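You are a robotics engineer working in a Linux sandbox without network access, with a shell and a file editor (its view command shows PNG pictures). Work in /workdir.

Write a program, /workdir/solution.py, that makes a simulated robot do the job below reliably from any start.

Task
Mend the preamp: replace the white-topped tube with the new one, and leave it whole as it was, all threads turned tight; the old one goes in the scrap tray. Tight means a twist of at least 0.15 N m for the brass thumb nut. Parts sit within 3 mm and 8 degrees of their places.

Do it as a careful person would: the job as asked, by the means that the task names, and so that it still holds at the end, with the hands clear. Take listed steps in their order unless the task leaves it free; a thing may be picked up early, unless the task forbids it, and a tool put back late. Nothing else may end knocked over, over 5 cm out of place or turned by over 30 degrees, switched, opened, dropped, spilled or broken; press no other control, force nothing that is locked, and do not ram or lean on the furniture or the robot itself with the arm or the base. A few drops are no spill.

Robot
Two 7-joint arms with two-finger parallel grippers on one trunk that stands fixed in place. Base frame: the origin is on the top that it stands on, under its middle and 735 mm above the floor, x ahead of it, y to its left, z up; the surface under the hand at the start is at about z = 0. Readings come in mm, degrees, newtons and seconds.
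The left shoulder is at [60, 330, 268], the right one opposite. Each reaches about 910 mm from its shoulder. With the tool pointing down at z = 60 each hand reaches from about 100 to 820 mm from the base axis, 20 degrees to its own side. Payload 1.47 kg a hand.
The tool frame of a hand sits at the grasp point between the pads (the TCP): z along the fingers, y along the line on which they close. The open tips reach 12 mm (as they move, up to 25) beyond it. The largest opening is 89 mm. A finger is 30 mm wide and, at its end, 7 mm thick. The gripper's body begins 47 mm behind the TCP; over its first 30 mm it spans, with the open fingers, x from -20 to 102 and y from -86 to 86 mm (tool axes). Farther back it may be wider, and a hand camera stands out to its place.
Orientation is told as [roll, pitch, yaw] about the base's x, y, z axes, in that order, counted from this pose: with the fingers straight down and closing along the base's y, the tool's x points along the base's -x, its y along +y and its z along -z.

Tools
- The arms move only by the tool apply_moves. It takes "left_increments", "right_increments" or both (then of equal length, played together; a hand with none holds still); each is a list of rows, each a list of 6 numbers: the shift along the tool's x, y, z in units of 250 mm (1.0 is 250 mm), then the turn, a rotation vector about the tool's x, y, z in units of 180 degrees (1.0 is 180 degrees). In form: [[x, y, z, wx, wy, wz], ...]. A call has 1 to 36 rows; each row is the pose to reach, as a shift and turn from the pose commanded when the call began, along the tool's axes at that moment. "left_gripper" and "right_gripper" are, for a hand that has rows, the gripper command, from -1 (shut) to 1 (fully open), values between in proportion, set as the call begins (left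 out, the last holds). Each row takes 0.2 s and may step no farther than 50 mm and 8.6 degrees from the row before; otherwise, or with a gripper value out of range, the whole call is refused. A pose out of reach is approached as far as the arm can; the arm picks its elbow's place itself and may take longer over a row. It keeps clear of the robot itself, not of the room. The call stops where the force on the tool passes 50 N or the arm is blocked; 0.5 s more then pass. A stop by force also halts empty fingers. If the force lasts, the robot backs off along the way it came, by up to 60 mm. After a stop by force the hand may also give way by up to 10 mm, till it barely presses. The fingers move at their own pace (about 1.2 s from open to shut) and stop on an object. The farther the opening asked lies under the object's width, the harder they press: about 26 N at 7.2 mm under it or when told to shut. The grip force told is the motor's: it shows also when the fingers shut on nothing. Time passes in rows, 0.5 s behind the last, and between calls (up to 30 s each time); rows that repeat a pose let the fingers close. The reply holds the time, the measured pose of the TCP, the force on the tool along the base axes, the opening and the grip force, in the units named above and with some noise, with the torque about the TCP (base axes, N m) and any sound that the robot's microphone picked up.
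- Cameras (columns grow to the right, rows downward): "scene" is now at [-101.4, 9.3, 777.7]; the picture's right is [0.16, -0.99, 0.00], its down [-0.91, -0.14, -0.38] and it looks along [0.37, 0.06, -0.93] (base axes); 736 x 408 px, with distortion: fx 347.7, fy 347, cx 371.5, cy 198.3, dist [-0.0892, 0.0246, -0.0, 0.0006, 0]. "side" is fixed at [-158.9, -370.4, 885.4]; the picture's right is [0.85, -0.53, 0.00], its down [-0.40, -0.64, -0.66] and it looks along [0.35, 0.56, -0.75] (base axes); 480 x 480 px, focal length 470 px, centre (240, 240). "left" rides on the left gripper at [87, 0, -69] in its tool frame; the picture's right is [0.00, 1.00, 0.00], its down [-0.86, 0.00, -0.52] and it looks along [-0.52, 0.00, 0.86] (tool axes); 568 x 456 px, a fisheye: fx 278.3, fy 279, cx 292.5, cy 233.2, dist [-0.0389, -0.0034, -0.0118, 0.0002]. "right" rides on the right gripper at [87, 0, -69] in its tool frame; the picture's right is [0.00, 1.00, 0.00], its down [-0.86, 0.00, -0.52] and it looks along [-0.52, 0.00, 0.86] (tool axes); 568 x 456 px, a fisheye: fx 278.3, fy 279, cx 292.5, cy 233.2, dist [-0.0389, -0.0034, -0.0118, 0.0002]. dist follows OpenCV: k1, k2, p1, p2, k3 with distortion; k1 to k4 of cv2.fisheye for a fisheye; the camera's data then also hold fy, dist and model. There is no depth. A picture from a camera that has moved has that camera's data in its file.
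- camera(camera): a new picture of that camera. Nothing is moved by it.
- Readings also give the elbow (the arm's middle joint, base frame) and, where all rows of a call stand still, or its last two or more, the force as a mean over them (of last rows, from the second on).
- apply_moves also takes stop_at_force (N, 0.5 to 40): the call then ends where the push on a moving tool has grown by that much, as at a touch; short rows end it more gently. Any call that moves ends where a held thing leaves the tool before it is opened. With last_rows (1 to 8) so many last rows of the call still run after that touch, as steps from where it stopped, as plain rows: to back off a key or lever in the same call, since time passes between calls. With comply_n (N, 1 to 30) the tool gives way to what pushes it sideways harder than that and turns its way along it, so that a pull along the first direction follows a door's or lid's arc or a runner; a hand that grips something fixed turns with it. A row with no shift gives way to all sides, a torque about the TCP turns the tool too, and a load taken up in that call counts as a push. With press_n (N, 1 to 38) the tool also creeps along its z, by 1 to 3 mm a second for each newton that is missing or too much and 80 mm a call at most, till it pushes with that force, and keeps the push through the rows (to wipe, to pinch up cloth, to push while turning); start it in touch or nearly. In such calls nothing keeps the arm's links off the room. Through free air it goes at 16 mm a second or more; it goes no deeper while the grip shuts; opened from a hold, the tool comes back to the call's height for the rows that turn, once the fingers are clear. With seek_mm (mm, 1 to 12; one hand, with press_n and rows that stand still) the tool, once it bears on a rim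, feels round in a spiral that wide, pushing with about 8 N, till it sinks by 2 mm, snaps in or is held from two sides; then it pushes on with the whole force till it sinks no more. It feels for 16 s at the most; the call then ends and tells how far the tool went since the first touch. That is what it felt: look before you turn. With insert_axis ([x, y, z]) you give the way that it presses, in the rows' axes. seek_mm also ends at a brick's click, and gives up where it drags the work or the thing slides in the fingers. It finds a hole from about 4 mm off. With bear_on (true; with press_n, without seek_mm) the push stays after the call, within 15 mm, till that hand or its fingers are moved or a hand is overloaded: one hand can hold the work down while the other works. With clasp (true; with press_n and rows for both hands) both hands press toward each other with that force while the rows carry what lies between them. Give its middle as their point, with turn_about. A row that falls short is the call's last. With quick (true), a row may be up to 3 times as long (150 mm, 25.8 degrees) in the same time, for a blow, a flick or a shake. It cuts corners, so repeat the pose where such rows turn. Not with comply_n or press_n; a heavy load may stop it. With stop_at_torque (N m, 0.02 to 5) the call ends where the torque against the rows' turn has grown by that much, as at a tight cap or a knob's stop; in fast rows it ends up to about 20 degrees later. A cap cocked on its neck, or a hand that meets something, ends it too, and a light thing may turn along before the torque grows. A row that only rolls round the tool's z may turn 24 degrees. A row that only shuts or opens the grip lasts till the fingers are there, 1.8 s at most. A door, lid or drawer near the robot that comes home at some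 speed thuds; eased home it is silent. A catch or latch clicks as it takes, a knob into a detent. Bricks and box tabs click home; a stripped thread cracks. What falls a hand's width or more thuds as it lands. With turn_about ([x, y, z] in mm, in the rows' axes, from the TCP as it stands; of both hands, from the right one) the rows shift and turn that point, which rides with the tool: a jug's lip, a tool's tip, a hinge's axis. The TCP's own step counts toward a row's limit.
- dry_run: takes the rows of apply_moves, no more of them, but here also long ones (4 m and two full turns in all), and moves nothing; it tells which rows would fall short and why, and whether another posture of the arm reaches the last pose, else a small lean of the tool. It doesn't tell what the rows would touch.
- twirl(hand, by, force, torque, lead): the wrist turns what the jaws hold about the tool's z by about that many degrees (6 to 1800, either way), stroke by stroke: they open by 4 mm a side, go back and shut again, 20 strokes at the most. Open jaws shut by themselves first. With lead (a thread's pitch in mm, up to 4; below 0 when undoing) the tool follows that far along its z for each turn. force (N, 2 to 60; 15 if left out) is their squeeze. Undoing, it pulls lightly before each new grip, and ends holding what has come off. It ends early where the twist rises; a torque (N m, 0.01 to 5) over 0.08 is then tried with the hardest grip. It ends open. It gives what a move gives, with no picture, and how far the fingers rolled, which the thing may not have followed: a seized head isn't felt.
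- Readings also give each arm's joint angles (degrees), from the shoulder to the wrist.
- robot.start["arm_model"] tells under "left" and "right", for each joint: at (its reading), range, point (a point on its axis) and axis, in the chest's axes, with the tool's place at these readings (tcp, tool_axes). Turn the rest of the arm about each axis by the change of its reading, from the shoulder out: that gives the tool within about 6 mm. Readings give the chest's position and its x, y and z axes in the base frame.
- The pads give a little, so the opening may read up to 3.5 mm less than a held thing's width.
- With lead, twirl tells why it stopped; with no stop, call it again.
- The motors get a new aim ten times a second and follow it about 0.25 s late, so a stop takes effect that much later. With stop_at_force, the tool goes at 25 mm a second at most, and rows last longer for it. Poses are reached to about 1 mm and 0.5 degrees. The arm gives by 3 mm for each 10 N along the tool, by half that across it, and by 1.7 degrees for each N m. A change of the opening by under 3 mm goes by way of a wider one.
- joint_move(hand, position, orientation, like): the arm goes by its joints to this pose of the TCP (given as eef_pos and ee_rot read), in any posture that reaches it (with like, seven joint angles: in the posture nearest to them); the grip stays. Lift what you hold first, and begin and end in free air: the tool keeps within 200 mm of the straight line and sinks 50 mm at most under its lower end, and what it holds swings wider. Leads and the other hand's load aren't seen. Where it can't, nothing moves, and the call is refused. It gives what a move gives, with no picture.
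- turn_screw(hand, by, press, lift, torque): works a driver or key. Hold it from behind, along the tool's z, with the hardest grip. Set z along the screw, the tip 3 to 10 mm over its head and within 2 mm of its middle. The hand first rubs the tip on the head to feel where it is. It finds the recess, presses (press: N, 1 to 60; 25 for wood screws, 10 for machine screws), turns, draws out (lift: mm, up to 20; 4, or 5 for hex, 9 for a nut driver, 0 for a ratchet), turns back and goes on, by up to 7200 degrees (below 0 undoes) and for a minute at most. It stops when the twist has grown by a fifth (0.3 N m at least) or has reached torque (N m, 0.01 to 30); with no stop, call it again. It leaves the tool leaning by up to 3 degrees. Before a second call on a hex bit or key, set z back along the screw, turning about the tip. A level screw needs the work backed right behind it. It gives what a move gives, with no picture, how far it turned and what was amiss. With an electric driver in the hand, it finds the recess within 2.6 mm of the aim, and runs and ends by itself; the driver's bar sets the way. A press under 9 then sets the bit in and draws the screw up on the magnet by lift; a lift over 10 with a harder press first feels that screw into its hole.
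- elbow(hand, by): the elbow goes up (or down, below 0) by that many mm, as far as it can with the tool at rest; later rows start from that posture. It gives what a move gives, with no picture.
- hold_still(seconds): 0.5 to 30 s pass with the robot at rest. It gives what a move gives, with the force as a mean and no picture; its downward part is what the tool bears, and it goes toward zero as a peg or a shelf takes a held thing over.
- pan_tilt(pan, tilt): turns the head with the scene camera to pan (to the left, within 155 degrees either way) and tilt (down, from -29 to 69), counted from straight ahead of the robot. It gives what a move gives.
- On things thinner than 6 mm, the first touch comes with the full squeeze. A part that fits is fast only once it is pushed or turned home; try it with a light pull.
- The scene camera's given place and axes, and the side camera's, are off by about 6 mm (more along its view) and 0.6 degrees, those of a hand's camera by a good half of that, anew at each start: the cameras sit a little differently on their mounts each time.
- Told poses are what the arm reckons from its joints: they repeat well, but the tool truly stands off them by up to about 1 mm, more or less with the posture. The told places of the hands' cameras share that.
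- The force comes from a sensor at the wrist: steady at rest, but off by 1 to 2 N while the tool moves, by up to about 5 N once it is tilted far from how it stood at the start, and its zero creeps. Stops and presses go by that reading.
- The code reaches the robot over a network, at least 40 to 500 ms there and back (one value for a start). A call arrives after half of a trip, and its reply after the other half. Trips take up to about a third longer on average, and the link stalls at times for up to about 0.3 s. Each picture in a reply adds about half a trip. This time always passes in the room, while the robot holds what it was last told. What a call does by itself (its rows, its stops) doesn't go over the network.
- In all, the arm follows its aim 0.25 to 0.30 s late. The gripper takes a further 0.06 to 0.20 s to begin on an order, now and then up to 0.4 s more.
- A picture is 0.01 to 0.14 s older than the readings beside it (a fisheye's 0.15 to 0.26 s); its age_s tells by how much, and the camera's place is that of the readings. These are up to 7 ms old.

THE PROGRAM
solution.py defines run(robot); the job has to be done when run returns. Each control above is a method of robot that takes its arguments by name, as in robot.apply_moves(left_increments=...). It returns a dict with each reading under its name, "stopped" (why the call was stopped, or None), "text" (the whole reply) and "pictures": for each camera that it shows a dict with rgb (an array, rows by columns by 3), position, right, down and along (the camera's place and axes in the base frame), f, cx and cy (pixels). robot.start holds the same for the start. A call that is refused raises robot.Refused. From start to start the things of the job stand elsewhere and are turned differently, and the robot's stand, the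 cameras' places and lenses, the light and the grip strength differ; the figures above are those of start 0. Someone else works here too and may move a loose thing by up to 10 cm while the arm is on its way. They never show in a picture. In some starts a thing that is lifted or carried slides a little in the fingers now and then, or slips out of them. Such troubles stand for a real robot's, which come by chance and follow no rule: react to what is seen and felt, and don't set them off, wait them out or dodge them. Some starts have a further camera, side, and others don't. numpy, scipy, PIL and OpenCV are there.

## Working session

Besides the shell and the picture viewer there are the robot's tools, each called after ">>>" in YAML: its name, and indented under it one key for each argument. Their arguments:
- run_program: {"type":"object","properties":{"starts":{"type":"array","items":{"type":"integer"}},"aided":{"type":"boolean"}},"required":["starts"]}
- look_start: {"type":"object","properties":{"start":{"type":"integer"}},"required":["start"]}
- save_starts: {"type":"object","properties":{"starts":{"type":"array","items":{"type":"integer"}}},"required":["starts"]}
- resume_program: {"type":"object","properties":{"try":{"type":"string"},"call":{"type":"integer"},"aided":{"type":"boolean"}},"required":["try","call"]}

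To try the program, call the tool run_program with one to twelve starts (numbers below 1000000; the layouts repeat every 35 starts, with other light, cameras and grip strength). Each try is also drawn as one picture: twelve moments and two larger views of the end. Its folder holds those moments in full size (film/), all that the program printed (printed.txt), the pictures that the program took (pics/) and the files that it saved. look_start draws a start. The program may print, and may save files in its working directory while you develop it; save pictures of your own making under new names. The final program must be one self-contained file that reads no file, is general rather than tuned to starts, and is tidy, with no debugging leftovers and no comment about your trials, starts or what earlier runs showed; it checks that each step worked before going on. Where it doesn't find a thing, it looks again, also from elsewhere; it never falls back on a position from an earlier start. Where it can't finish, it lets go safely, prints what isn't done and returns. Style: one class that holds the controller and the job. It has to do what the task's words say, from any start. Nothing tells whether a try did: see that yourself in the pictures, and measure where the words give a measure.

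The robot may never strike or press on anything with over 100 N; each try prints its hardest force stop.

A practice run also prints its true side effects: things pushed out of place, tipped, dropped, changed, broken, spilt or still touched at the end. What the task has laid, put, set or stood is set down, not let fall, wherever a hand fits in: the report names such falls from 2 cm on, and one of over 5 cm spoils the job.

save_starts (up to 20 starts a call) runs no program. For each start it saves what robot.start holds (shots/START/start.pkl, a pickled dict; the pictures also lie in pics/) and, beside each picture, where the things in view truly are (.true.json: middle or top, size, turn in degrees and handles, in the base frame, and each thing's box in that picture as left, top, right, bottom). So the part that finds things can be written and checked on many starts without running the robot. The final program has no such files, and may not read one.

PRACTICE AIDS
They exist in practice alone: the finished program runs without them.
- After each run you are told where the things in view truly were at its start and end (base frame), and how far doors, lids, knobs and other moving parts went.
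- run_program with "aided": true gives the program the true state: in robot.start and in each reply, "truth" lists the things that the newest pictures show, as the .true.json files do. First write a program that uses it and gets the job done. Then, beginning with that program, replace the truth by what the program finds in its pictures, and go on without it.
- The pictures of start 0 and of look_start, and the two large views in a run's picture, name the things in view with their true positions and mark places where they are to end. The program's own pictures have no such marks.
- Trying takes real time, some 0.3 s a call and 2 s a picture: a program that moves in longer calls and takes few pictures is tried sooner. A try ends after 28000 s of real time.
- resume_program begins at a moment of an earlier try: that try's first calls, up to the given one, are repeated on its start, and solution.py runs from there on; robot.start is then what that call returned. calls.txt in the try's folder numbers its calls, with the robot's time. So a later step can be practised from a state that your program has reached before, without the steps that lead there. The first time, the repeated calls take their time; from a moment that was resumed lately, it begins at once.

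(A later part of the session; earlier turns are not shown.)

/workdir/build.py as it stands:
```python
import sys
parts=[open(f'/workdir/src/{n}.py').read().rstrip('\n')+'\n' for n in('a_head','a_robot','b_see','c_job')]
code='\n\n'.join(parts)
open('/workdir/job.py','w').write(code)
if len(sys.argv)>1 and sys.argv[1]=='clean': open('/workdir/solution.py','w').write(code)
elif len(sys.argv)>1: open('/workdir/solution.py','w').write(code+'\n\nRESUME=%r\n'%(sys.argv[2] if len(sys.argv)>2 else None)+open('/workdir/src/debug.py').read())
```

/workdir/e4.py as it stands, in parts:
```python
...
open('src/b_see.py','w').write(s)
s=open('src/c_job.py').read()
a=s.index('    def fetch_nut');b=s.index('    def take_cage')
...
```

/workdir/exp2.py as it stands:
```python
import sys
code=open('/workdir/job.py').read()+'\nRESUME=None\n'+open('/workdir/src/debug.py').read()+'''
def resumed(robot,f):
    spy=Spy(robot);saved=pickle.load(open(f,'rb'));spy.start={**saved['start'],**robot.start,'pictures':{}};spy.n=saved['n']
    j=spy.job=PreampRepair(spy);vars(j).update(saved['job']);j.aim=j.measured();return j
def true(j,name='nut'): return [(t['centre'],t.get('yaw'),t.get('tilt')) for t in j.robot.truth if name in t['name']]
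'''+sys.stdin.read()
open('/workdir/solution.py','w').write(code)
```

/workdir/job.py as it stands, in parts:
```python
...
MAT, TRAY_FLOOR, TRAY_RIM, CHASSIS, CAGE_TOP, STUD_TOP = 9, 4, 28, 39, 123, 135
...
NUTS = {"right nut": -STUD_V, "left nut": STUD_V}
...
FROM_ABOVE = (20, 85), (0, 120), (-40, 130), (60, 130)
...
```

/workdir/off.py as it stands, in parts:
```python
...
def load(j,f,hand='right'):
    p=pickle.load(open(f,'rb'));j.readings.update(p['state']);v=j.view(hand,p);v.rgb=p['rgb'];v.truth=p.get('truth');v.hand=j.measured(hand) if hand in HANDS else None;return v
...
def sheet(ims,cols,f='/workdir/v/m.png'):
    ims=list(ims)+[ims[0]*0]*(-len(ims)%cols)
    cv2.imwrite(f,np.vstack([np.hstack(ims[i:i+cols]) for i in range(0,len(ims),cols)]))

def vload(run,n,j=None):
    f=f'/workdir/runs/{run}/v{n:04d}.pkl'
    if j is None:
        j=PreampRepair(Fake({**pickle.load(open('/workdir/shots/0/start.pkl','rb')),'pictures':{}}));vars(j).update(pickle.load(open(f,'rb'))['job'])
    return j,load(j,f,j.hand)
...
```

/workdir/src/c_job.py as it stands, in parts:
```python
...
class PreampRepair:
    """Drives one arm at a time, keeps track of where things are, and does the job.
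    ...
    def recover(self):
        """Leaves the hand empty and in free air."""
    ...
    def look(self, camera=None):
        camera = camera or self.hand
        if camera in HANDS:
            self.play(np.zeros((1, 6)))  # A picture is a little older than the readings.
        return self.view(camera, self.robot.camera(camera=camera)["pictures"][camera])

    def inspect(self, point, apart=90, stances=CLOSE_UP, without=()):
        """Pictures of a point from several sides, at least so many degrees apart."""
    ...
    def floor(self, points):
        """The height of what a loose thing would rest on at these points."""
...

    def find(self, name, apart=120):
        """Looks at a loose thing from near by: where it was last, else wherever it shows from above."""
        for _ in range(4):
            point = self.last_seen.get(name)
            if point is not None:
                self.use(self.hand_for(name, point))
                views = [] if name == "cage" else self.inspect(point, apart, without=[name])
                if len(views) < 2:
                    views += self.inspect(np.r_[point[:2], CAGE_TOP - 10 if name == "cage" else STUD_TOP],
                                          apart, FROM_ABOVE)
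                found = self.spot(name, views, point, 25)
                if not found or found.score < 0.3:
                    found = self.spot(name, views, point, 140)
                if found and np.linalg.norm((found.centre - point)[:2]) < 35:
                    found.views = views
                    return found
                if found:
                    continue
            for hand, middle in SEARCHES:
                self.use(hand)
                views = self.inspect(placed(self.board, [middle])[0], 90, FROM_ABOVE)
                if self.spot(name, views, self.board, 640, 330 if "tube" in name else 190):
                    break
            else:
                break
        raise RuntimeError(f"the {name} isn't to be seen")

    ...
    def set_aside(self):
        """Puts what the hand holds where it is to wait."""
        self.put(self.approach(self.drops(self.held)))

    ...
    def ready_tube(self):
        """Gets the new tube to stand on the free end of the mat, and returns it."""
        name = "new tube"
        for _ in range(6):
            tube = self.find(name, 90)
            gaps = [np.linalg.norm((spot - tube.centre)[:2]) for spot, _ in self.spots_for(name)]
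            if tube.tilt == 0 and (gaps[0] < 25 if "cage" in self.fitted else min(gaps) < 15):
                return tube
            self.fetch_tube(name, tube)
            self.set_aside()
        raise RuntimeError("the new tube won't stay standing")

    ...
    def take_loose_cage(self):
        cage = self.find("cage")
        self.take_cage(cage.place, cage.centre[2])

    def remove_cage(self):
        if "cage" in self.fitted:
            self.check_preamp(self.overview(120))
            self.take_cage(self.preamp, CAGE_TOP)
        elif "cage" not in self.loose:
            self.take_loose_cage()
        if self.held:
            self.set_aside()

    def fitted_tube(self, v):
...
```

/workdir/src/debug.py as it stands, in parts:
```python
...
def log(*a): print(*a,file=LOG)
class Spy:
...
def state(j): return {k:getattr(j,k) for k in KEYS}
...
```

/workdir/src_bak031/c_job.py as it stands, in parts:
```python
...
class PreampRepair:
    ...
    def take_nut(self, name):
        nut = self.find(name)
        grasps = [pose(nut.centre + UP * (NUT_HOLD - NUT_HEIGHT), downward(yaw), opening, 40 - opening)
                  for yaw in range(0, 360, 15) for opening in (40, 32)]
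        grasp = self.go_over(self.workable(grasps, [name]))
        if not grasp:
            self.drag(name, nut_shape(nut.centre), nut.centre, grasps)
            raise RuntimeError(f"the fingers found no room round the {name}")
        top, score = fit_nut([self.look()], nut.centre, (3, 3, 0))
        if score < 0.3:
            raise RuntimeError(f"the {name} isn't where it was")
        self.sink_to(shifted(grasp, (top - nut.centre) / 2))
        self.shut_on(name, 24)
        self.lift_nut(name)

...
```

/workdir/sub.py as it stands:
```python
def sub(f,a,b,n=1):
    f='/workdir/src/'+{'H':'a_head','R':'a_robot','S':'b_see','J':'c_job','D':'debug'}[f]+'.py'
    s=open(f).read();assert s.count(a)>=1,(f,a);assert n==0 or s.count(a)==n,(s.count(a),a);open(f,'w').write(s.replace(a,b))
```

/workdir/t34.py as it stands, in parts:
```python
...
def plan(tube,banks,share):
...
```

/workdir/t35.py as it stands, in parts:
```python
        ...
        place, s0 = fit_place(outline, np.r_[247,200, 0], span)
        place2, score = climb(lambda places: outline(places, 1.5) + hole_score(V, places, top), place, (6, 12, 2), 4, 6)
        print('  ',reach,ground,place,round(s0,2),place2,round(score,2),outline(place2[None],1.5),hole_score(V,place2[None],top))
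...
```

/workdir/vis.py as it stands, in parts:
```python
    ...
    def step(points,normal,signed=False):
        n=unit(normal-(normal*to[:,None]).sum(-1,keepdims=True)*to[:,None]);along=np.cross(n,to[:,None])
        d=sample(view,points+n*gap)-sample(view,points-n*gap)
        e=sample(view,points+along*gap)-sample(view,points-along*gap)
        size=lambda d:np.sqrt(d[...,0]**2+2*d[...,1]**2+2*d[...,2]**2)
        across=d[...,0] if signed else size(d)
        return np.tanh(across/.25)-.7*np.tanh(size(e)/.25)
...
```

```bash
cd /workdir; python3 - <<'EOF'
from sub import sub
sub('J','''    def find(self, name, apart=120):''','''    def find(self, name):''')
sub('J','''self.inspect(point, apart, without=[name])
                if len(views) < 2:
                    views += self.inspect(np.r_[point[:2], CAGE_TOP - 10 if name == "cage" else STUD_TOP],
                                          apart, FROM_ABOVE)''','''self.inspect(point, without=[name])
                if len(views) < 2:
                    views += self.inspect(np.r_[point[:2], CAGE_TOP - 10 if name == "cage" else STUD_TOP],
                                          90, FROM_ABOVE, [name])''')
s=open('src/c_job.py').read().replace('self.find(name, 90)','self.find(name)');open('src/c_job.py','w').write(s)
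sub('J','''        elif "cage" not in self.loose:
            self.take_loose_cage()
        if self.held:
            self.set_aside()
''','''        else:
            self.take_loose_cage()
        self.set_aside()
''')
sub('S','''                             place, (6, 12, 2), 4, 6)''','''                             place, (14, 12, 2), 4, 8)''')
EOF
python3 build.py; grep -n "self.find(" src/c_job.py
cat > x_cage.py <<'EOF'
def run(robot):
    spy=Spy(robot);j=spy.job=PreampRepair(spy)
    rng=np.random.default_rng(int(abs(robot.start['right_eef_pos'][0]*1000+robot.start['left_eef_pos'][1]*10))+SEED)
    def where(): return [((np.array(t['centre'])-np.r_[j.preamp[:2],0]).round().tolist(),t.get('yaw'),t.get('tilt'),t.get('foot_top_z')) for t in spy.truth or [] if 'cage' in t['name']]
    def go(words,step,n=3):
        for _ in range(n):
            log('##',words,'after call',spy.n,time.strftime('%H:%M:%S'))
            pickle.dump(dict(job=state(j),n=spy.n,done=[],start={k:v for k,v in spy.start.items() if k!='pictures'}),open(f's{spy.n:04d}.pkl','wb'))
            try: step();return True
            except (RuntimeError,robot.Refused) as e:
                log('!!',e);j.recover()
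                if 'slipped' in str(e): j.look('scene');log('@@ now',where())
                if 'to be seen' in str(e): return False
        return False
    play=j.play;plan=dict(left=None)
    def playing(rows,**o):
        if j.held and j.held.name=='cage' and plan['left'] is not None and 'press_n' not in o:
            R=np.array(rows,float);d=np.cumsum(np.linalg.norm(np.diff(np.vstack([np.zeros(6),R])[:,:3],axis=0),axis=1))
            if d[-1]<plan['left']: plan['left']-=d[-1]
            else:
                k=int(np.searchsorted(d,plan['left']));prev=R[k-1] if k else np.zeros(6);step=R[k]-prev
                share=(plan['left']-(d[k-1] if k else 0))/np.linalg.norm(step[:3]);plan['left']=None
                play(list(R[:k])+[prev+step*share],**o)
                p=j.aim.position-np.r_[j.preamp[:2],0];j.held=None
                kick=np.r_[rng.normal(0,1.5,2),0,rng.normal(0,.5,3)]+np.r_[step[:3],0,0,0]*.25
                play([kick*n for n in(1,2,3)],right_gripper=.7)
                log('@@ let go at',p.round())
                j.last_seen['cage']=np.r_[j.aim.position[:2],j.floor(j.aim.position)+15]
                raise RuntimeError('the cage slipped out')
        return play(rows,**o)
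    j.play=playing
    go('survey',j.survey)
    for n in NUTS: go(n,partial(j.remove_nut,n))
    while spy.n<LIMIT:
        for words,step in(('off',j.remove_cage),('on',j.fit_cage)):
            plan['left']=rng.uniform(20,125) if rng.random()<LIFTSHARE else rng.uniform(125,400);n0=spy.n
            ok=go(words,step,4);log('@@ result',words,ok,spy.n-n0,where())
            if not ok: return
EOF
(cat x_cage.py; echo "SEED=0;LIMIT=700;LIFTSHARE=.6") | python3 exp2.py
```

```text
562:            self.find("tray")
568:            tube = self.find(name)
627:        nut = self.find(name)
650:            nut = self.find(name)
704:        cage = self.find("cage")
734:            tube = self.find(name)
735:            if beside(self.find("tray").solid, tube.centre) < -5:
```

>>> run_program:
  starts: [0,4,20,25,27,28,32,33]
  aided: true

```text
start 0: the program ran to its end; ended at 2010 s after 859 calls; force stops 0; side effects: preamp cage was dropped, not set down; picture: runs/057_start0/film.png
truly, at the start (base frame, mm): tube cage middle [195.0, 150.0, 81.0], turned -90.0 degrees; tube middle [195.0, 176.0, 77.0], turned -90.0 degrees; tube middle [87.0, 220.0, 37.0], turned 159.0 degrees; brass thumb nut middle [195.0, 218.0, 129.0], turned -90.0 degrees; brass thumb nut middle [195.0, 82.0, 129.0], turned -90.0 degrees; white-topped tube middle [195.0, 124.0, 77.0], turned -90.0 degrees; scrap tray top [229.0, -220.0, 4.0], turned -89.0 degrees; teal band t-shirt middle [405.0, 572.0, 36.0], its own corners (two of the hem, then the upper outer ends) [[326.0, 572.0, 2.0], [398.0, 583.0, 2.0], [452.0, 479.0, 1.0], [350.0, 655.0, 1.0]], the middle of its top edge [487.0, 559.0, 5.0], 19% lying open; preamp leaflet middle [511.0, 132.0, 133.0],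 turned -94.0 degrees; tube preamp middle [219.0, 150.0, 72.0], turned -90.0 degrees; preamp board middle [225.0, 150.0, 12.0], turned -90.0 degrees
truly, at the end (base frame, mm): tube cage middle [200.0, -41.0, 63.0], turned -105.0 degrees; tube middle [194.0, 175.0, 77.0], turned -90.0 degrees; tube middle [87.0, 220.0, 37.0], turned 159.0 degrees; brass thumb nut middle [235.0, -9.0, 16.0], turned -41.0 degrees; brass thumb nut middle [288.0, -8.0, 16.0], turned 134.0 degrees; white-topped tube middle [194.0, 123.0, 77.0], turned -90.0 degrees; scrap tray top [229.0, -220.0, 4.0], turned -89.0 degrees; preamp leaflet middle [511.0, 132.0, 133.0], turned -94.0 degrees; tube preamp middle [218.0, 148.0, 72.0], turned -90.0 degrees; orange band t-shirt middle [395.0, -272.0, 36.0], its own corners (two of the hem, then the upper outer ends) [[474.0, -273.0, 2.0], [402.0, -283.0, 2.0], [348.0, -180.0, 1.0], [450.0, -355.0, 1.0]], the middle of its top edge [313.0, -259.0, 5.0], 19% lying open; scrap tray middle [229.0, -220.0, 14.0], turned -89.0 degrees; preamp board middle [225.0, 149.0, 12.0], turned -90.0 degrees

start 4: the program ran to its end; ended at 1127 s after 491 calls; force stops 0; side effects: none; picture: runs/057_start4/film.png
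truly, at the start (base frame, mm): tube cage middle [245.0, 200.0, 81.0], turned -90.0 degrees; tube middle [245.0, 226.0, 77.0], turned -90.0 degrees; tube middle [134.0, 182.0, 37.0], turned 74.0 degrees; brass thumb nut middle [245.0, 268.0, 129.0], turned -90.0 degrees; brass thumb nut middle [245.0, 132.0, 129.0], turned -90.0 degrees; white-topped tube middle [245.0, 174.0, 77.0], turned -90.0 degrees; scrap tray top [247.0, -205.0, 4.0], turned -91.0 degrees; teal band t-shirt middle [455.0, 622.0, 36.0], its own corners (two of the hem, then the upper outer ends) [[376.0, 622.0, 2.0], [448.0, 633.0, 2.0], [502.0, 529.0, 1.0], [400.0, 705.0, 1.0]], the middle of its top edge [537.0, 609.0, 5.0], 19% lying open; preamp leaflet middle [511.0, 218.0, 133.0], turned -92.0 degrees; tube preamp middle [269.0, 200.0, 72.0], turned -90.0 degrees; preamp board middle [275.0, 200.0, 12.0], turned -90.0 degrees
truly, at the end (base frame, mm): tube cage middle [235.0, 116.0, 91.0], turned -95.0 degrees; tube middle [245.0, 226.0, 77.0], turned -90.0 degrees; tube middle [134.0, 182.0, 37.0], turned 74.0 degrees; brass thumb nut middle [285.0, 42.0, 16.0], turned -45.0 degrees; brass thumb nut middle [340.0, 42.0, 16.0], turned 146.0 degrees; white-topped tube middle [245.0, 174.0, 77.0], turned -90.0 degrees; scrap tray top [247.0, -205.0, 4.0], turned -91.0 degrees; orange band t-shirt middle [445.0, -222.0, 36.0], its own corners (two of the hem, then the upper outer ends) [[524.0, -223.0, 2.0], [452.0, -233.0, 2.0], [398.0, -130.0, 1.0], [500.0, -305.0, 1.0]], the middle of its top edge [363.0, -209.0, 5.0], 19% lying open; preamp leaflet middle [511.0, 218.0, 133.0], turned -92.0 degrees; scrap tray middle [247.0, -205.0, 14.0], turned -91.0 degrees; tube preamp middle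 [269.0, 200.0, 72.0], turned -90.0 degrees; preamp board middle [275.0, 200.0, 12.0], turned -90.0 degrees

start 20: the program ran to its end; ended at 903 s after 348 calls; force stops 0; side effects: none; picture: runs/057_start20/film.png
truly, at the start (base frame, mm): tube cage middle [245.0, 200.0, 81.0], turned -90.0 degrees; tube middle [245.0, 226.0, 77.0], turned -90.0 degrees; tube middle [270.0, 429.0, 46.0], turned -169.0 degrees; brass thumb nut middle [245.0, 268.0, 129.0], turned -90.0 degrees; brass thumb nut middle [245.0, 132.0, 129.0], turned -90.0 degrees; white-topped tube middle [245.0, 174.0, 77.0], turned -90.0 degrees; scrap tray top [255.0, -212.0, 4.0], turned -94.0 degrees; preamp leaflet middle [528.0, 138.0, 133.0], turned -92.0 degrees; teal band t-shirt middle [455.0, 622.0, 36.0], its own corners (two of the hem, then the upper outer ends) [[376.0, 622.0, 2.0], [448.0, 633.0, 2.0], [502.0, 529.0, 1.0], [400.0, 705.0, 1.0]], the middle of its top edge [537.0, 609.0, 5.0], 19% lying open; tube preamp middle [269.0, 200.0, 72.0], turned -90.0 degrees; preamp board middle [275.0, 200.0, 12.0], turned -90.0 degrees; orange band t-shirt middle [445.0, -222.0, 36.0], its own corners (two of the hem, then the upper outer ends) [[524.0, -223.0, 2.0], [452.0, -233.0, 2.0], [398.0, -130.0, 1.0], [500.0, -305.0, 1.0]], the middle of its top edge [363.0, -209.0, 5.0], 19% lying open
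truly, at the end (base frame, mm): tube cage middle [244.0, 68.0, 89.0], turned -85.0 degrees; tube middle [245.0, 226.0, 77.0], turned -90.0 degrees; tube middle [270.0, 429.0, 46.0], turned -169.0 degrees; brass thumb nut middle [289.0, 49.0, 16.0], turned 118.0 degrees; brass thumb nut middle [340.0, 43.0, 16.0], turned 146.0 degrees; white-topped tube middle [245.0, 174.0, 77.0], turned -90.0 degrees; scrap tray top [255.0, -212.0, 4.0], turned -94.0 degrees; preamp leaflet middle [528.0, 138.0, 133.0], turned -92.0 degrees; orange band t-shirt middle [445.0, -222.0, 36.0], its own corners (two of the hem, then the upper outer ends) [[524.0, -223.0, 2.0], [452.0, -233.0, 2.0], [398.0, -130.0, 1.0], [500.0, -305.0, 1.0]], the middle of its top edge [363.0, -209.0, 5.0], 19% lying open; scrap tray middle [255.0, -212.0, 14.0], turned -94.0 degrees; tube preamp middle [269.0, 200.0, 72.0], turned -90.0 degrees; preamp board middle [275.0, 200.0, 12.0], turned -90.0 degrees

start 25: the program ran to its end; ended at 1355 s after 751 calls; force stops 0; side effects: preamp cage was dropped, not set down; picture: runs/057_start25/film.png
truly, at the start (base frame, mm): tube cage middle [245.0, 200.0, 81.0], turned -90.0 degrees; tube middle [245.0, 226.0, 77.0], turned -90.0 degrees; tube middle [134.0, 228.0, 37.0], turned 77.0 degrees; brass thumb nut middle [245.0, 268.0, 129.0], turned -90.0 degrees; brass thumb nut middle [245.0, 132.0, 129.0], turned -90.0 degrees; white-topped tube middle [245.0, 174.0, 77.0], turned -90.0 degrees; scrap tray top [245.0, -218.0, 4.0], turned -94.0 degrees; teal band t-shirt middle [455.0, 622.0, 36.0], its own corners (two of the hem, then the upper outer ends) [[376.0, 622.0, 2.0], [448.0, 633.0, 2.0], [502.0, 529.0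, 1.0], [400.0, 705.0, 1.0]], the middle of its top edge [537.0, 609.0, 5.0], 19% lying open; preamp leaflet middle [510.0, 142.0, 133.0], turned -89.0 degrees
truly, at the end (base frame, mm): tube cage middle [245.0, 199.0, 81.0], turned -90.0 degrees; tube middle [245.0, 226.0, 77.0], turned -90.0 degrees; tube middle [134.0, 228.0, 37.0], turned 77.0 degrees; brass thumb nut middle [286.0, 43.0, 16.0], turned -44.0 degrees; brass thumb nut middle [339.0, 42.0, 16.0], turned 146.0 degrees; white-topped tube middle [245.0, 174.0, 77.0], turned -90.0 degrees; scrap tray top [245.0, -218.0, 4.0], turned -94.0 degrees; tube preamp middle [269.0, 200.0, 72.0], turned -90.0 degrees; preamp board middle [275.0, 200.0, 12.0], turned -90.0 degrees; preamp leaflet middle [510.0, 142.0, 133.0], turned -89.0 degrees

start 27: the program ran to its end; ended at 2806 s after 1199 calls; force stops 0; side effects: none; picture: runs/057_start27/film.png
truly, at the start (base frame, mm): tube cage middle [245.0, 200.0, 81.0], turned -90.0 degrees; tube middle [245.0, 226.0, 77.0], turned -90.0 degrees; tube middle [283.0, 438.0, 46.0], turned 42.0 degrees; brass thumb nut middle [245.0, 268.0, 129.0], turned -90.0 degrees; brass thumb nut middle [245.0, 132.0, 129.0], turned -90.0 degrees; white-topped tube middle [245.0, 174.0, 77.0], turned -90.0 degrees; scrap tray top [259.0, -215.0, 4.0], turned -78.0 degrees; preamp leaflet middle [494.0, 110.0, 133.0], turned -87.0 degrees; teal band t-shirt middle [455.0, 622.0, 36.0], its own corners (two of the hem, then the upper outer ends) [[376.0, 622.0, 2.0], [448.0, 633.0, 2.0], [502.0, 529.0, 1.0], [400.0, 705.0, 1.0]], the middle of its top edge [537.0, 609.0, 5.0], 19% lying open; tube preamp middle [269.0, 200.0, 72.0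], turned -90.0 degrees; preamp board middle [275.0, 200.0, 12.0], turned -90.0 degrees; orange band t-shirt middle [445.0, -222.0, 36.0], its own corners (two of the hem, then the upper outer ends) [[524.0, -223.0, 2.0], [452.0, -233.0, 2.0], [398.0, -130.0, 1.0], [500.0, -305.0, 1.0]], the middle of its top edge [363.0, -209.0, 5.0], 19% lying open
truly, at the end (base frame, mm): tube cage middle [243.0, -73.0, 49.0], turned 67.0 degrees; tube middle [245.0, 226.0, 77.0], turned -90.0 degrees; tube middle [283.0, 438.0, 46.0], turned 42.0 degrees; brass thumb nut middle [286.0, 42.0, 16.0], turned 135.0 degrees; brass thumb nut middle [339.0, 42.0, 16.0], turned 145.0 degrees; white-topped tube middle [245.0, 174.0, 77.0], turned -90.0 degrees; scrap tray top [259.0, -215.0, 4.0], turned -78.0 degrees; preamp leaflet middle [494.0, 110.0, 133.0], turned -87.0 degrees; orange band t-shirt middle [445.0, -222.0, 36.0], its own corners (two of the hem, then the upper outer ends) [[524.0, -223.0, 2.0], [452.0, -233.0, 2.0], [398.0, -130.0, 1.0], [500.0, -305.0, 1.0]], the middle of its top edge [363.0, -209.0, 5.0], 19% lying open; scrap tray middle [259.0, -215.0, 14.0], turned -78.0 degrees; tube preamp middle [269.0, 200.0, 72.0], turned -90.0 degrees; preamp board middle [275.0, 200.0, 12.0], turned -90.0 degrees

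start 28: the program ran to its end; ended at 1198 s after 612 calls; force stops 0; side effects: none; picture: runs/057_start28/film.png
truly, at the start (base frame, mm): tube cage middle [245.0, 200.0, 81.0], turned -90.0 degrees; tube middle [245.0, 226.0, 77.0], turned -90.0 degrees; tube middle [267.0, 415.0, 46.0], turned 148.0 degrees; brass thumb nut middle [245.0, 268.0, 129.0], turned -90.0 degrees; brass thumb nut middle [245.0, 132.0, 129.0], turned -90.0 degrees; white-topped tube middle [245.0, 174.0, 77.0], turned -90.0 degrees; scrap tray top [278.0, -228.0, 4.0], turned -98.0 degrees; teal band t-shirt middle [455.0, 622.0, 36.0], its own corners (two of the hem, then the upper outer ends) [[376.0, 622.0, 2.0], [448.0, 633.0, 2.0], [502.0, 529.0, 1.0], [400.0, 705.0, 1.0]], the middle of its top edge [537.0, 609.0, 5.0], 19% lying open; preamp leaflet middle [505.0, 210.0, 133.0], turned -89.0 degrees; tube preamp middle [269.0, 200.0, 72.0], turned -90.0 degrees; preamp board middle [275.0, 200.0, 12.0], turned -90.0 degrees; orange band t-shirt middle [445.0, -222.0, 36.0], its own corners (two of the hem, then the upper outer ends) [[524.0, -223.0, 2.0], [452.0, -233.0, 2.0], [398.0, -130.0, 1.0], [500.0, -305.0, 1.0]], the middle of its top edge [363.0, -209.0, 5.0], 19% lying open; scrap tray middle [278.0, -228.0, 14.0], turned -98.0 degrees
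truly, at the end (base frame, mm): tube cage middle [269.0, -98.0, 47.0], turned 57.0 degrees; tube middle [245.0, 226.0, 77.0], turned -90.0 degrees; tube middle [267.0, 415.0, 46.0], turned 148.0 degrees; brass thumb nut middle [283.0, 41.0, 16.0], turned -131.0 degrees; brass thumb nut middle [338.0, 41.0, 16.0], turned 146.0 degrees; white-topped tube middle [245.0, 174.0, 77.0], turned -90.0 degrees; scrap tray top [278.0, -229.0, 4.0], turned -97.0 degrees; orange band t-shirt middle [445.0, -222.0, 36.0], its own corners (two of the hem, then the upper outer ends) [[524.0, -223.0, 2.0], [452.0, -233.0, 2.0], [398.0, -130.0, 1.0], [500.0, -305.0, 1.0]], the middle of its top edge [363.0, -209.0, 5.0], 19% lying open; preamp leaflet middle [505.0, 210.0, 133.0], turned -89.0 degrees; tube preamp middle [269.0, 200.0, 72.0], turned -90.0 degrees; scrap tray middle [278.0, -229.0, 14.0], turned -97.0 degrees; preamp board middle [275.0, 200.0, 12.0], turned -90.0 degrees

start 32: the program ran to its end; ended at 1377 s after 738 calls; force stops 0; side effects: none; picture: runs/057_start32/film.png
truly, at the start (base frame, mm): tube cage middle [245.0, 200.0, 81.0], turned -90.0 degrees; tube middle [245.0, 226.0, 77.0], turned -90.0 degrees; tube middle [281.0, 451.0, 37.0], turned -77.0 degrees; brass thumb nut middle [245.0, 268.0, 129.0], turned -90.0 degrees; brass thumb nut middle [245.0, 132.0, 129.0], turned -90.0 degrees; white-topped tube middle [245.0, 174.0, 77.0], turned -90.0 degrees; scrap tray top [200.0, -239.0, 4.0], turned -109.0 degrees; teal band t-shirt middle [455.0, 622.0, 36.0], its own corners (two of the hem, then the upper outer ends) [[376.0, 622.0, 2.0], [448.0, 633.0, 2.0], [502.0, 529.0, 1.0], [400.0, 705.0, 1.0]],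 the middle of its top edge [537.0, 609.0, 5.0], 19% lying open; preamp leaflet middle [554.0, 138.0, 133.0], turned -99.0 degrees; tube preamp middle [269.0, 200.0, 72.0], turned -90.0 degrees; preamp board middle [275.0, 200.0, 12.0], turned -90.0 degrees
truly, at the end (base frame, mm): tube cage middle [245.0, 200.0, 81.0], turned -91.0 degrees; tube middle [245.0, 227.0, 77.0], turned -90.0 degrees; tube middle [281.0, 451.0, 37.0], turned -77.0 degrees; brass thumb nut middle [284.0, 43.0, 16.0], turned -43.0 degrees; brass thumb nut middle [337.0, 43.0, 16.0], turned 146.0 degrees; white-topped tube middle [245.0, 175.0, 77.0], turned -90.0 degrees; scrap tray top [200.0, -239.0, 4.0], turned -109.0 degrees; tube preamp middle [269.0, 201.0, 72.0], turned -90.0 degrees; preamp board middle [275.0, 200.0, 12.0], turned -90.0 degrees; preamp leaflet middle [554.0, 138.0, 133.0], turned -99.0 degrees

start 33: the program ran to its end; ended at 864 s after 345 calls; force stops 0; side effects: none; picture: runs/057_start33/film.png
truly, at the start (base frame, mm): tube cage middle [245.0, 200.0, 81.0], turned -90.0 degrees; tube middle [245.0, 226.0, 77.0], turned -90.0 degrees; tube middle [273.0, 395.0, 46.0], turned 76.0 degrees; brass thumb nut middle [245.0, 268.0, 129.0], turned -90.0 degrees; brass thumb nut middle [245.0, 132.0, 129.0], turned -90.0 degrees; white-topped tube middle [245.0, 174.0, 77.0], turned -90.0 degrees; scrap tray top [268.0, -232.0, 4.0], turned -103.0 degrees; preamp leaflet middle [504.0, 210.0, 133.0], turned -96.0 degrees; tube preamp middle [269.0, 200.0, 72.0], turned -90.0 degrees; preamp board middle [275.0, 200.0, 12.0], turned -90.0 degrees
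truly, at the end (base frame, mm): tube cage middle [243.0, 68.0, 77.0], turned -91.0 degrees; tube middle [245.0, 226.0, 77.0], turned -90.0 degrees; tube middle [273.0, 395.0, 46.0], turned 76.0 degrees; brass thumb nut middle [285.0, 43.0, 16.0], turned -45.0 degrees; brass thumb nut middle [339.0, 43.0, 16.0], turned 146.0 degrees; white-topped tube middle [245.0, 174.0, 77.0], turned -90.0 degrees; scrap tray top [268.0, -232.0, 4.0], turned -103.0 degrees; orange band t-shirt middle [445.0, -222.0, 36.0], its own corners (two of the hem, then the upper outer ends) [[524.0, -223.0, 2.0], [452.0, -233.0, 2.0], [398.0, -130.0, 1.0], [500.0, -305.0, 1.0]], the middle of its top edge [363.0, -209.0, 5.0], 19% lying open; preamp leaflet middle [504.0, 210.0, 133.0], turned -96.0 degrees; tube preamp middle [269.0, 200.0, 72.0], turned -90.0 degrees; scrap tray middle [268.0, -232.0, 14.0], turned -103.0 degrees; preamp board middle [275.0, 200.0, 12.0], turned -90.0 degrees
```

```bash
cd /workdir; for s in 0 4 20 25 27 28 32 33; do echo == $s; grep '^@@\|^!!' runs/057_start$s/log.txt | grep -v slipped | cut -c1-130 | sed 's/\.0//g'; done
```

```text
== 0
@@ now [([-1, 1, 82], -90, 1, [39, 124])]
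@@ let go at [ -1.  -0. 232.]
@@ now [([-0, 2, 81], -90, 0, [39, 123])]
@@ result off True 88 [([-14, -202, 51], -90, 0, [9, 93])]
@@ let go at [ -0.  -1. 242.]
@@ now [([1, 2, 81], -91, 0, [39, 123])]
@@ result on True 96 [([0, 1, 81], -90, 0, [39, 123])]
@@ let go at [  0.   0. 205.]
@@ now [([2, 5, 90], -89, 6, [39, 141])]
@@ result off True 56 [([-13, -196, 51], -88, 0, [9, 93])]
@@ let go at [ -13. -197.  225.]
@@ now [([-13, -194, 51], -88, 0, [9, 93])]
@@ result on True 92 [([0, 1, 81], -90, 0, [39, 123])]
@@ let go at [  0.   0. 160.]
@@ now [([1, 1, 81], -90, 0, [39, 123])]
@@ result off True 57 [([-13, -200, 51], -90, 0, [9, 93])]
@@ let go at [ -13. -202.  202.]
@@ now [([-13, -201, 51], -90, 0, [9, 93])]
@@ result on True 92 [([1, 1, 81], -90, 0, [39, 123])]
@@ now [([-0, 1, 81], -90, 0, [39, 123])]
@@ let go at [  -8. -167.  233.]
@@ now [([7, -188, 63], -105, 13, [3, 123])]
!! the cage isn't to be seen
@@ result off False 194 [([7, -188, 63], -105, 13, [3, 123])]
== 4
@@ let go at [ -13. -203.  234.]
@@ now [([-13, -202, 51], -87, 0, [9, 93])]
@@ result off True 57 [([-13, -202, 51], -87, 0, [9, 93])]
@@ let go at [   1. -101.  276.]
@@ now [([-9, -83, 91], -95, 15, [30, 151])]
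!! the cage isn't to be seen
@@ result on False 251 [([-9, -83, 91], -95, 15, [30, 151])]
== 20
@@ let go at [   0. -115.  276.]
@@ now [([-1, -133, 89], -85, 32, [9, 170])]
!! the cage isn't to be seen
@@ result off False 165 [([-1, -133, 89], -85, 32, [9, 170])]
== 25
@@ let go at [ -0.   0. 251.]
@@ now [([1, -0, 81], -90, 0, [39, 123])]
@@ result off True 56 [([-13, -203, 51], -90, 0, [9, 93])]
@@ let go at [ -14. -203.  184.]
@@ now [([-14, -202, 51], -90, 0, [9, 93])]
@@ result on True 86 [([0, 0, 81], -90, 0, [39, 123])]
@@ let go at [  2. -71. 274.]
@@ now [([1, -74, 96], -92, 4, [48, 143])]
@@ result off True 55 [([-15, -188, 51], -92, 0, [9, 93])]
@@ let go at [ -15. -189.  256.]
@@ now [([-10, -189, 51], -88, 0, [9, 93])]
@@ result on True 89 [([1, -0, 81], -90, 0, [39, 123])]
@@ let go at [  2. -26. 267.]
@@ now [([-3, -30, 91], -90, 7, [39, 143])]
@@ result off True 54 [([-15, -212, 51], -91, 0, [9, 93])]
@@ let go at [ -15. -212.  199.]
@@ now [([-16, -213, 51], -93, 0, [9, 93])]
@@ result on True 86 [([1, -0, 81], -91, 0, [39, 123])]
@@ let go at [ -14. -204.  259.]
@@ now [([-13, -205, 51], -93, 0, [9, 93])]
@@ result off True 57 [([-14, -204, 51], -93, 0, [9, 93])]
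@@ let go at [ -16. -204.  127.]
@@ now [([-15, -203, 51], -93, 0, [9, 93])]
@@ result on True 86 [([1, -0, 81], -90, 0, [39, 123])]
== 27
@@ let go at [  0.   0. 188.]
@@ now [([-1, 7, 96], -89, 0, [54, 138])]
@@ result off True 53 [([-14, -202, 51], -89, 0, [9, 93])]
@@ now [([-7, -202, 51], -89, 0, [9, 93])]
@@ let go at [  -6. -203.  135.]
@@ now [([-7, -202, 51], -90, 0, [9, 93])]
@@ now [([-5, -203, 51], -90, 0, [9, 93])]
@@ result on True 150 [([-1, 0, 81], -90, 0, [39, 123])]
@@ let go at [  0.   0. 153.]
@@ now [([-1, 0, 81], -90, 0, [39, 123])]
@@ result off True 52 [([-15, -202, 51], -90, 0, [9, 93])]
@@ let go at [ -15. -203.  157.]
@@ now [([-14, -201, 51], -92, 0, [9, 93])]
@@ result on True 84 [([-0, 0, 81], -90, 0, [39, 123])]
@@ now [([-4, 2, 83], -90, 3, [39, 126])]
@@ now [([0, 2, 81], -90, 0, [39, 123])]
@@ result off True 83 [([-15, -202, 51], -90, 0, [9, 93])]
@@ let go at [  1. -19. 265.]
@@ now [([-3, -272, 49], 67, 176, [0, 97])]
!! the cage isn't to be seen
@@ result on False 596 [([-3, -272, 49], 67, 176, [0, 97])]
== 28
@@ let go at [  0.   0. 215.]
@@ now [([1, 1, 81], -90, 0, [39, 123])]
@@ result off True 54 [([-14, -204, 51], -90, 0, [9, 93])]
@@ let go at [ -13. -197.  262.]
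@@ now [([-2, -191, 51], -87, 0, [9, 93])]
@@ result on True 88 [([-0, -1, 81], -90, 0, [39, 123])]
@@ let go at [  0.   0. 225.]
@@ now [([-0, 1, 81], -90, 0, [39, 123])]
@@ result off True 53 [([-16, -204, 51], -89, 0, [9, 93])]
@@ let go at [  1. -15. 264.]
@@ now [([23, -298, 47], 57, 176, [0, 95])]
!! the cage isn't to be seen
@@ result on False 235 [([23, -298, 47], 57, 176, [0, 95])]
== 32
@@ let go at [  0.   0. 151.]
@@ now [([-1, -0, 81], -90, 0, [39, 123])]
@@ result off True 53 [([-16, -204, 51], -90, 0, [9, 93])]
@@ let go at [ -16. -204.  141.]
@@ now [([-16, -205, 51], -94, 0, [9, 93])]
@@ result on True 85 [([0, -1, 81], -90, 0, [39, 123])]
@@ let go at [  0.   0. 180.]
@@ now [([0, -1, 96], -92, 0, [54, 138])]
@@ result off True 52 [([-16, -204, 51], -92, 0, [9, 93])]
@@ let go at [ -16. -203.  219.]
@@ now [([-17, -207, 51], -94, 0, [9, 93])]
@@ result on True 89 [([0, -1, 81], -90, 0, [39, 123])]
@@ let go at [  0.   0. 202.]
@@ now [([0, -4, 90], -92, 6, [39, 140])]
@@ result off True 52 [([-16, -210, 51], -92, 0, [9, 93])]
@@ let go at [ -15. -210.  239.]
@@ now [([-16, -209, 51], -96, 0, [9, 93])]
@@ result on True 88 [([-0, -0, 81], -90, 0, [39, 123])]
@@ let go at [  0.   0. 225.]
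@@ now [([2, -1, 81], -90, 1, [39, 124])]
@@ result off True 53 [([-15, -204, 51], -90, 0, [9, 93])]
@@ let go at [ -15. -204.  137.]
@@ now [([-14, -204, 51], -93, 0, [9, 93])]
@@ result on True 82 [([0, -1, 81], -91, 0, [39, 123])]
== 33
@@ let go at [  -2. -131.  274.]
@@ now [([-2, -133, 77], -91, 16, [14, 140])]
!! the cage isn't to be seen
@@ result off False 162 [([-2, -133, 77], -91, 16, [14, 140])]
```

```bash
cd /workdir; cat > t37.py <<'EOF'
from off import *
import re
cases=[]
for f in sorted(glob.glob('runs/057_*/log.txt')+glob.glob('runs/046_*/log.txt')+glob.glob('runs/044_*/log.txt')+glob.glob('runs/042_*/log.txt')):
    run=f.split('/')[1];g=[];L=open(f).read().split('\n')
    for l in L:
        if m:=re.match(r'(\d+) PIC (left|right)',l): g.append(int(m[1]))
        elif l.startswith('   = spot_cage'):
            if g:
                T=[t for n in g for t in (pickle.load(open(f'runs/{run}/v{n:04d}.pkl','rb'))['truth'] or []) if 'cage' in t['name']]
                if T: cases.append((run,g,T[0],l[15:]))
            g=[]
        elif l.startswith('##') or l.startswith('   = ') : g=[]
pickle.dump(cases,open('t37.pkl','wb'));print(len(cases))
import collections
print(collections.Counter((c[0],c[2]['tilt']) for c in cases if c[2]['tilt']>0))
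ims=[]
for run in('057_start0','057_start4','057_start20','057_start33'):
    c=[c for c in cases if c[0]==run and c[2]['tilt']>10][0];print(c)
    for n in (c[1]*2)[:4]: ims.append(cv2.resize(vload(run,n)[1].rgb[:,:,::-1],None,fx=.66,fy=.66,interpolation=cv2.INTER_AREA))
sheet(ims,4)
EOF
python3 t37.py
```

```text
173
Counter({('057_start27', 176): 32, ('057_start4', 15): 12, ('057_start28', 176): 10, ('057_start0', 13): 8, ('057_start20', 32): 8, ('057_start33', 16): 8, ('057_start0', 1): 1, ('057_start0', 6): 1, ('057_start25', 4): 1, ('057_start25', 7): 1, ('057_start27', 3): 1, ('057_start32', 6): 1, ('057_start32', 1): 1})
('057_start0', [730, 734, 738, 742], {'name': 'tube cage', 'centre': [200.0, -41.0, 63.0], 'size': [166.0, 56.0, 84.0], 'yaw': -105.0, 'tilt': 13, 'foot_top_z': [3.0, 123.0]}, 'None')
('057_start4', [281, 285, 289, 293], {'name': 'tube cage', 'centre': [235.0, 116.0, 91.0], 'size': [166.0, 56.0, 84.0], 'yaw': -95.0, 'tilt': 15, 'foot_top_z': [30.0, 151.0]}, 'None')
('057_start20', [213, 217, 221, 225], {'name': 'tube cage', 'centre': [244.0, 68.0, 89.0], 'size': [166.0, 56.0, 84.0], 'yaw': -85.0, 'tilt': 32, 'foot_top_z': [9.0, 170.0]}, 'None')
('057_start33', [213, 217, 221, 225], {'name': 'tube cage', 'centre': [243.0, 68.0, 77.0], 'size': [166.0, 56.0, 84.0], 'yaw': -91.0, 'tilt': 16, 'foot_top_z': [14.0, 140.0]}, 'None')
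```

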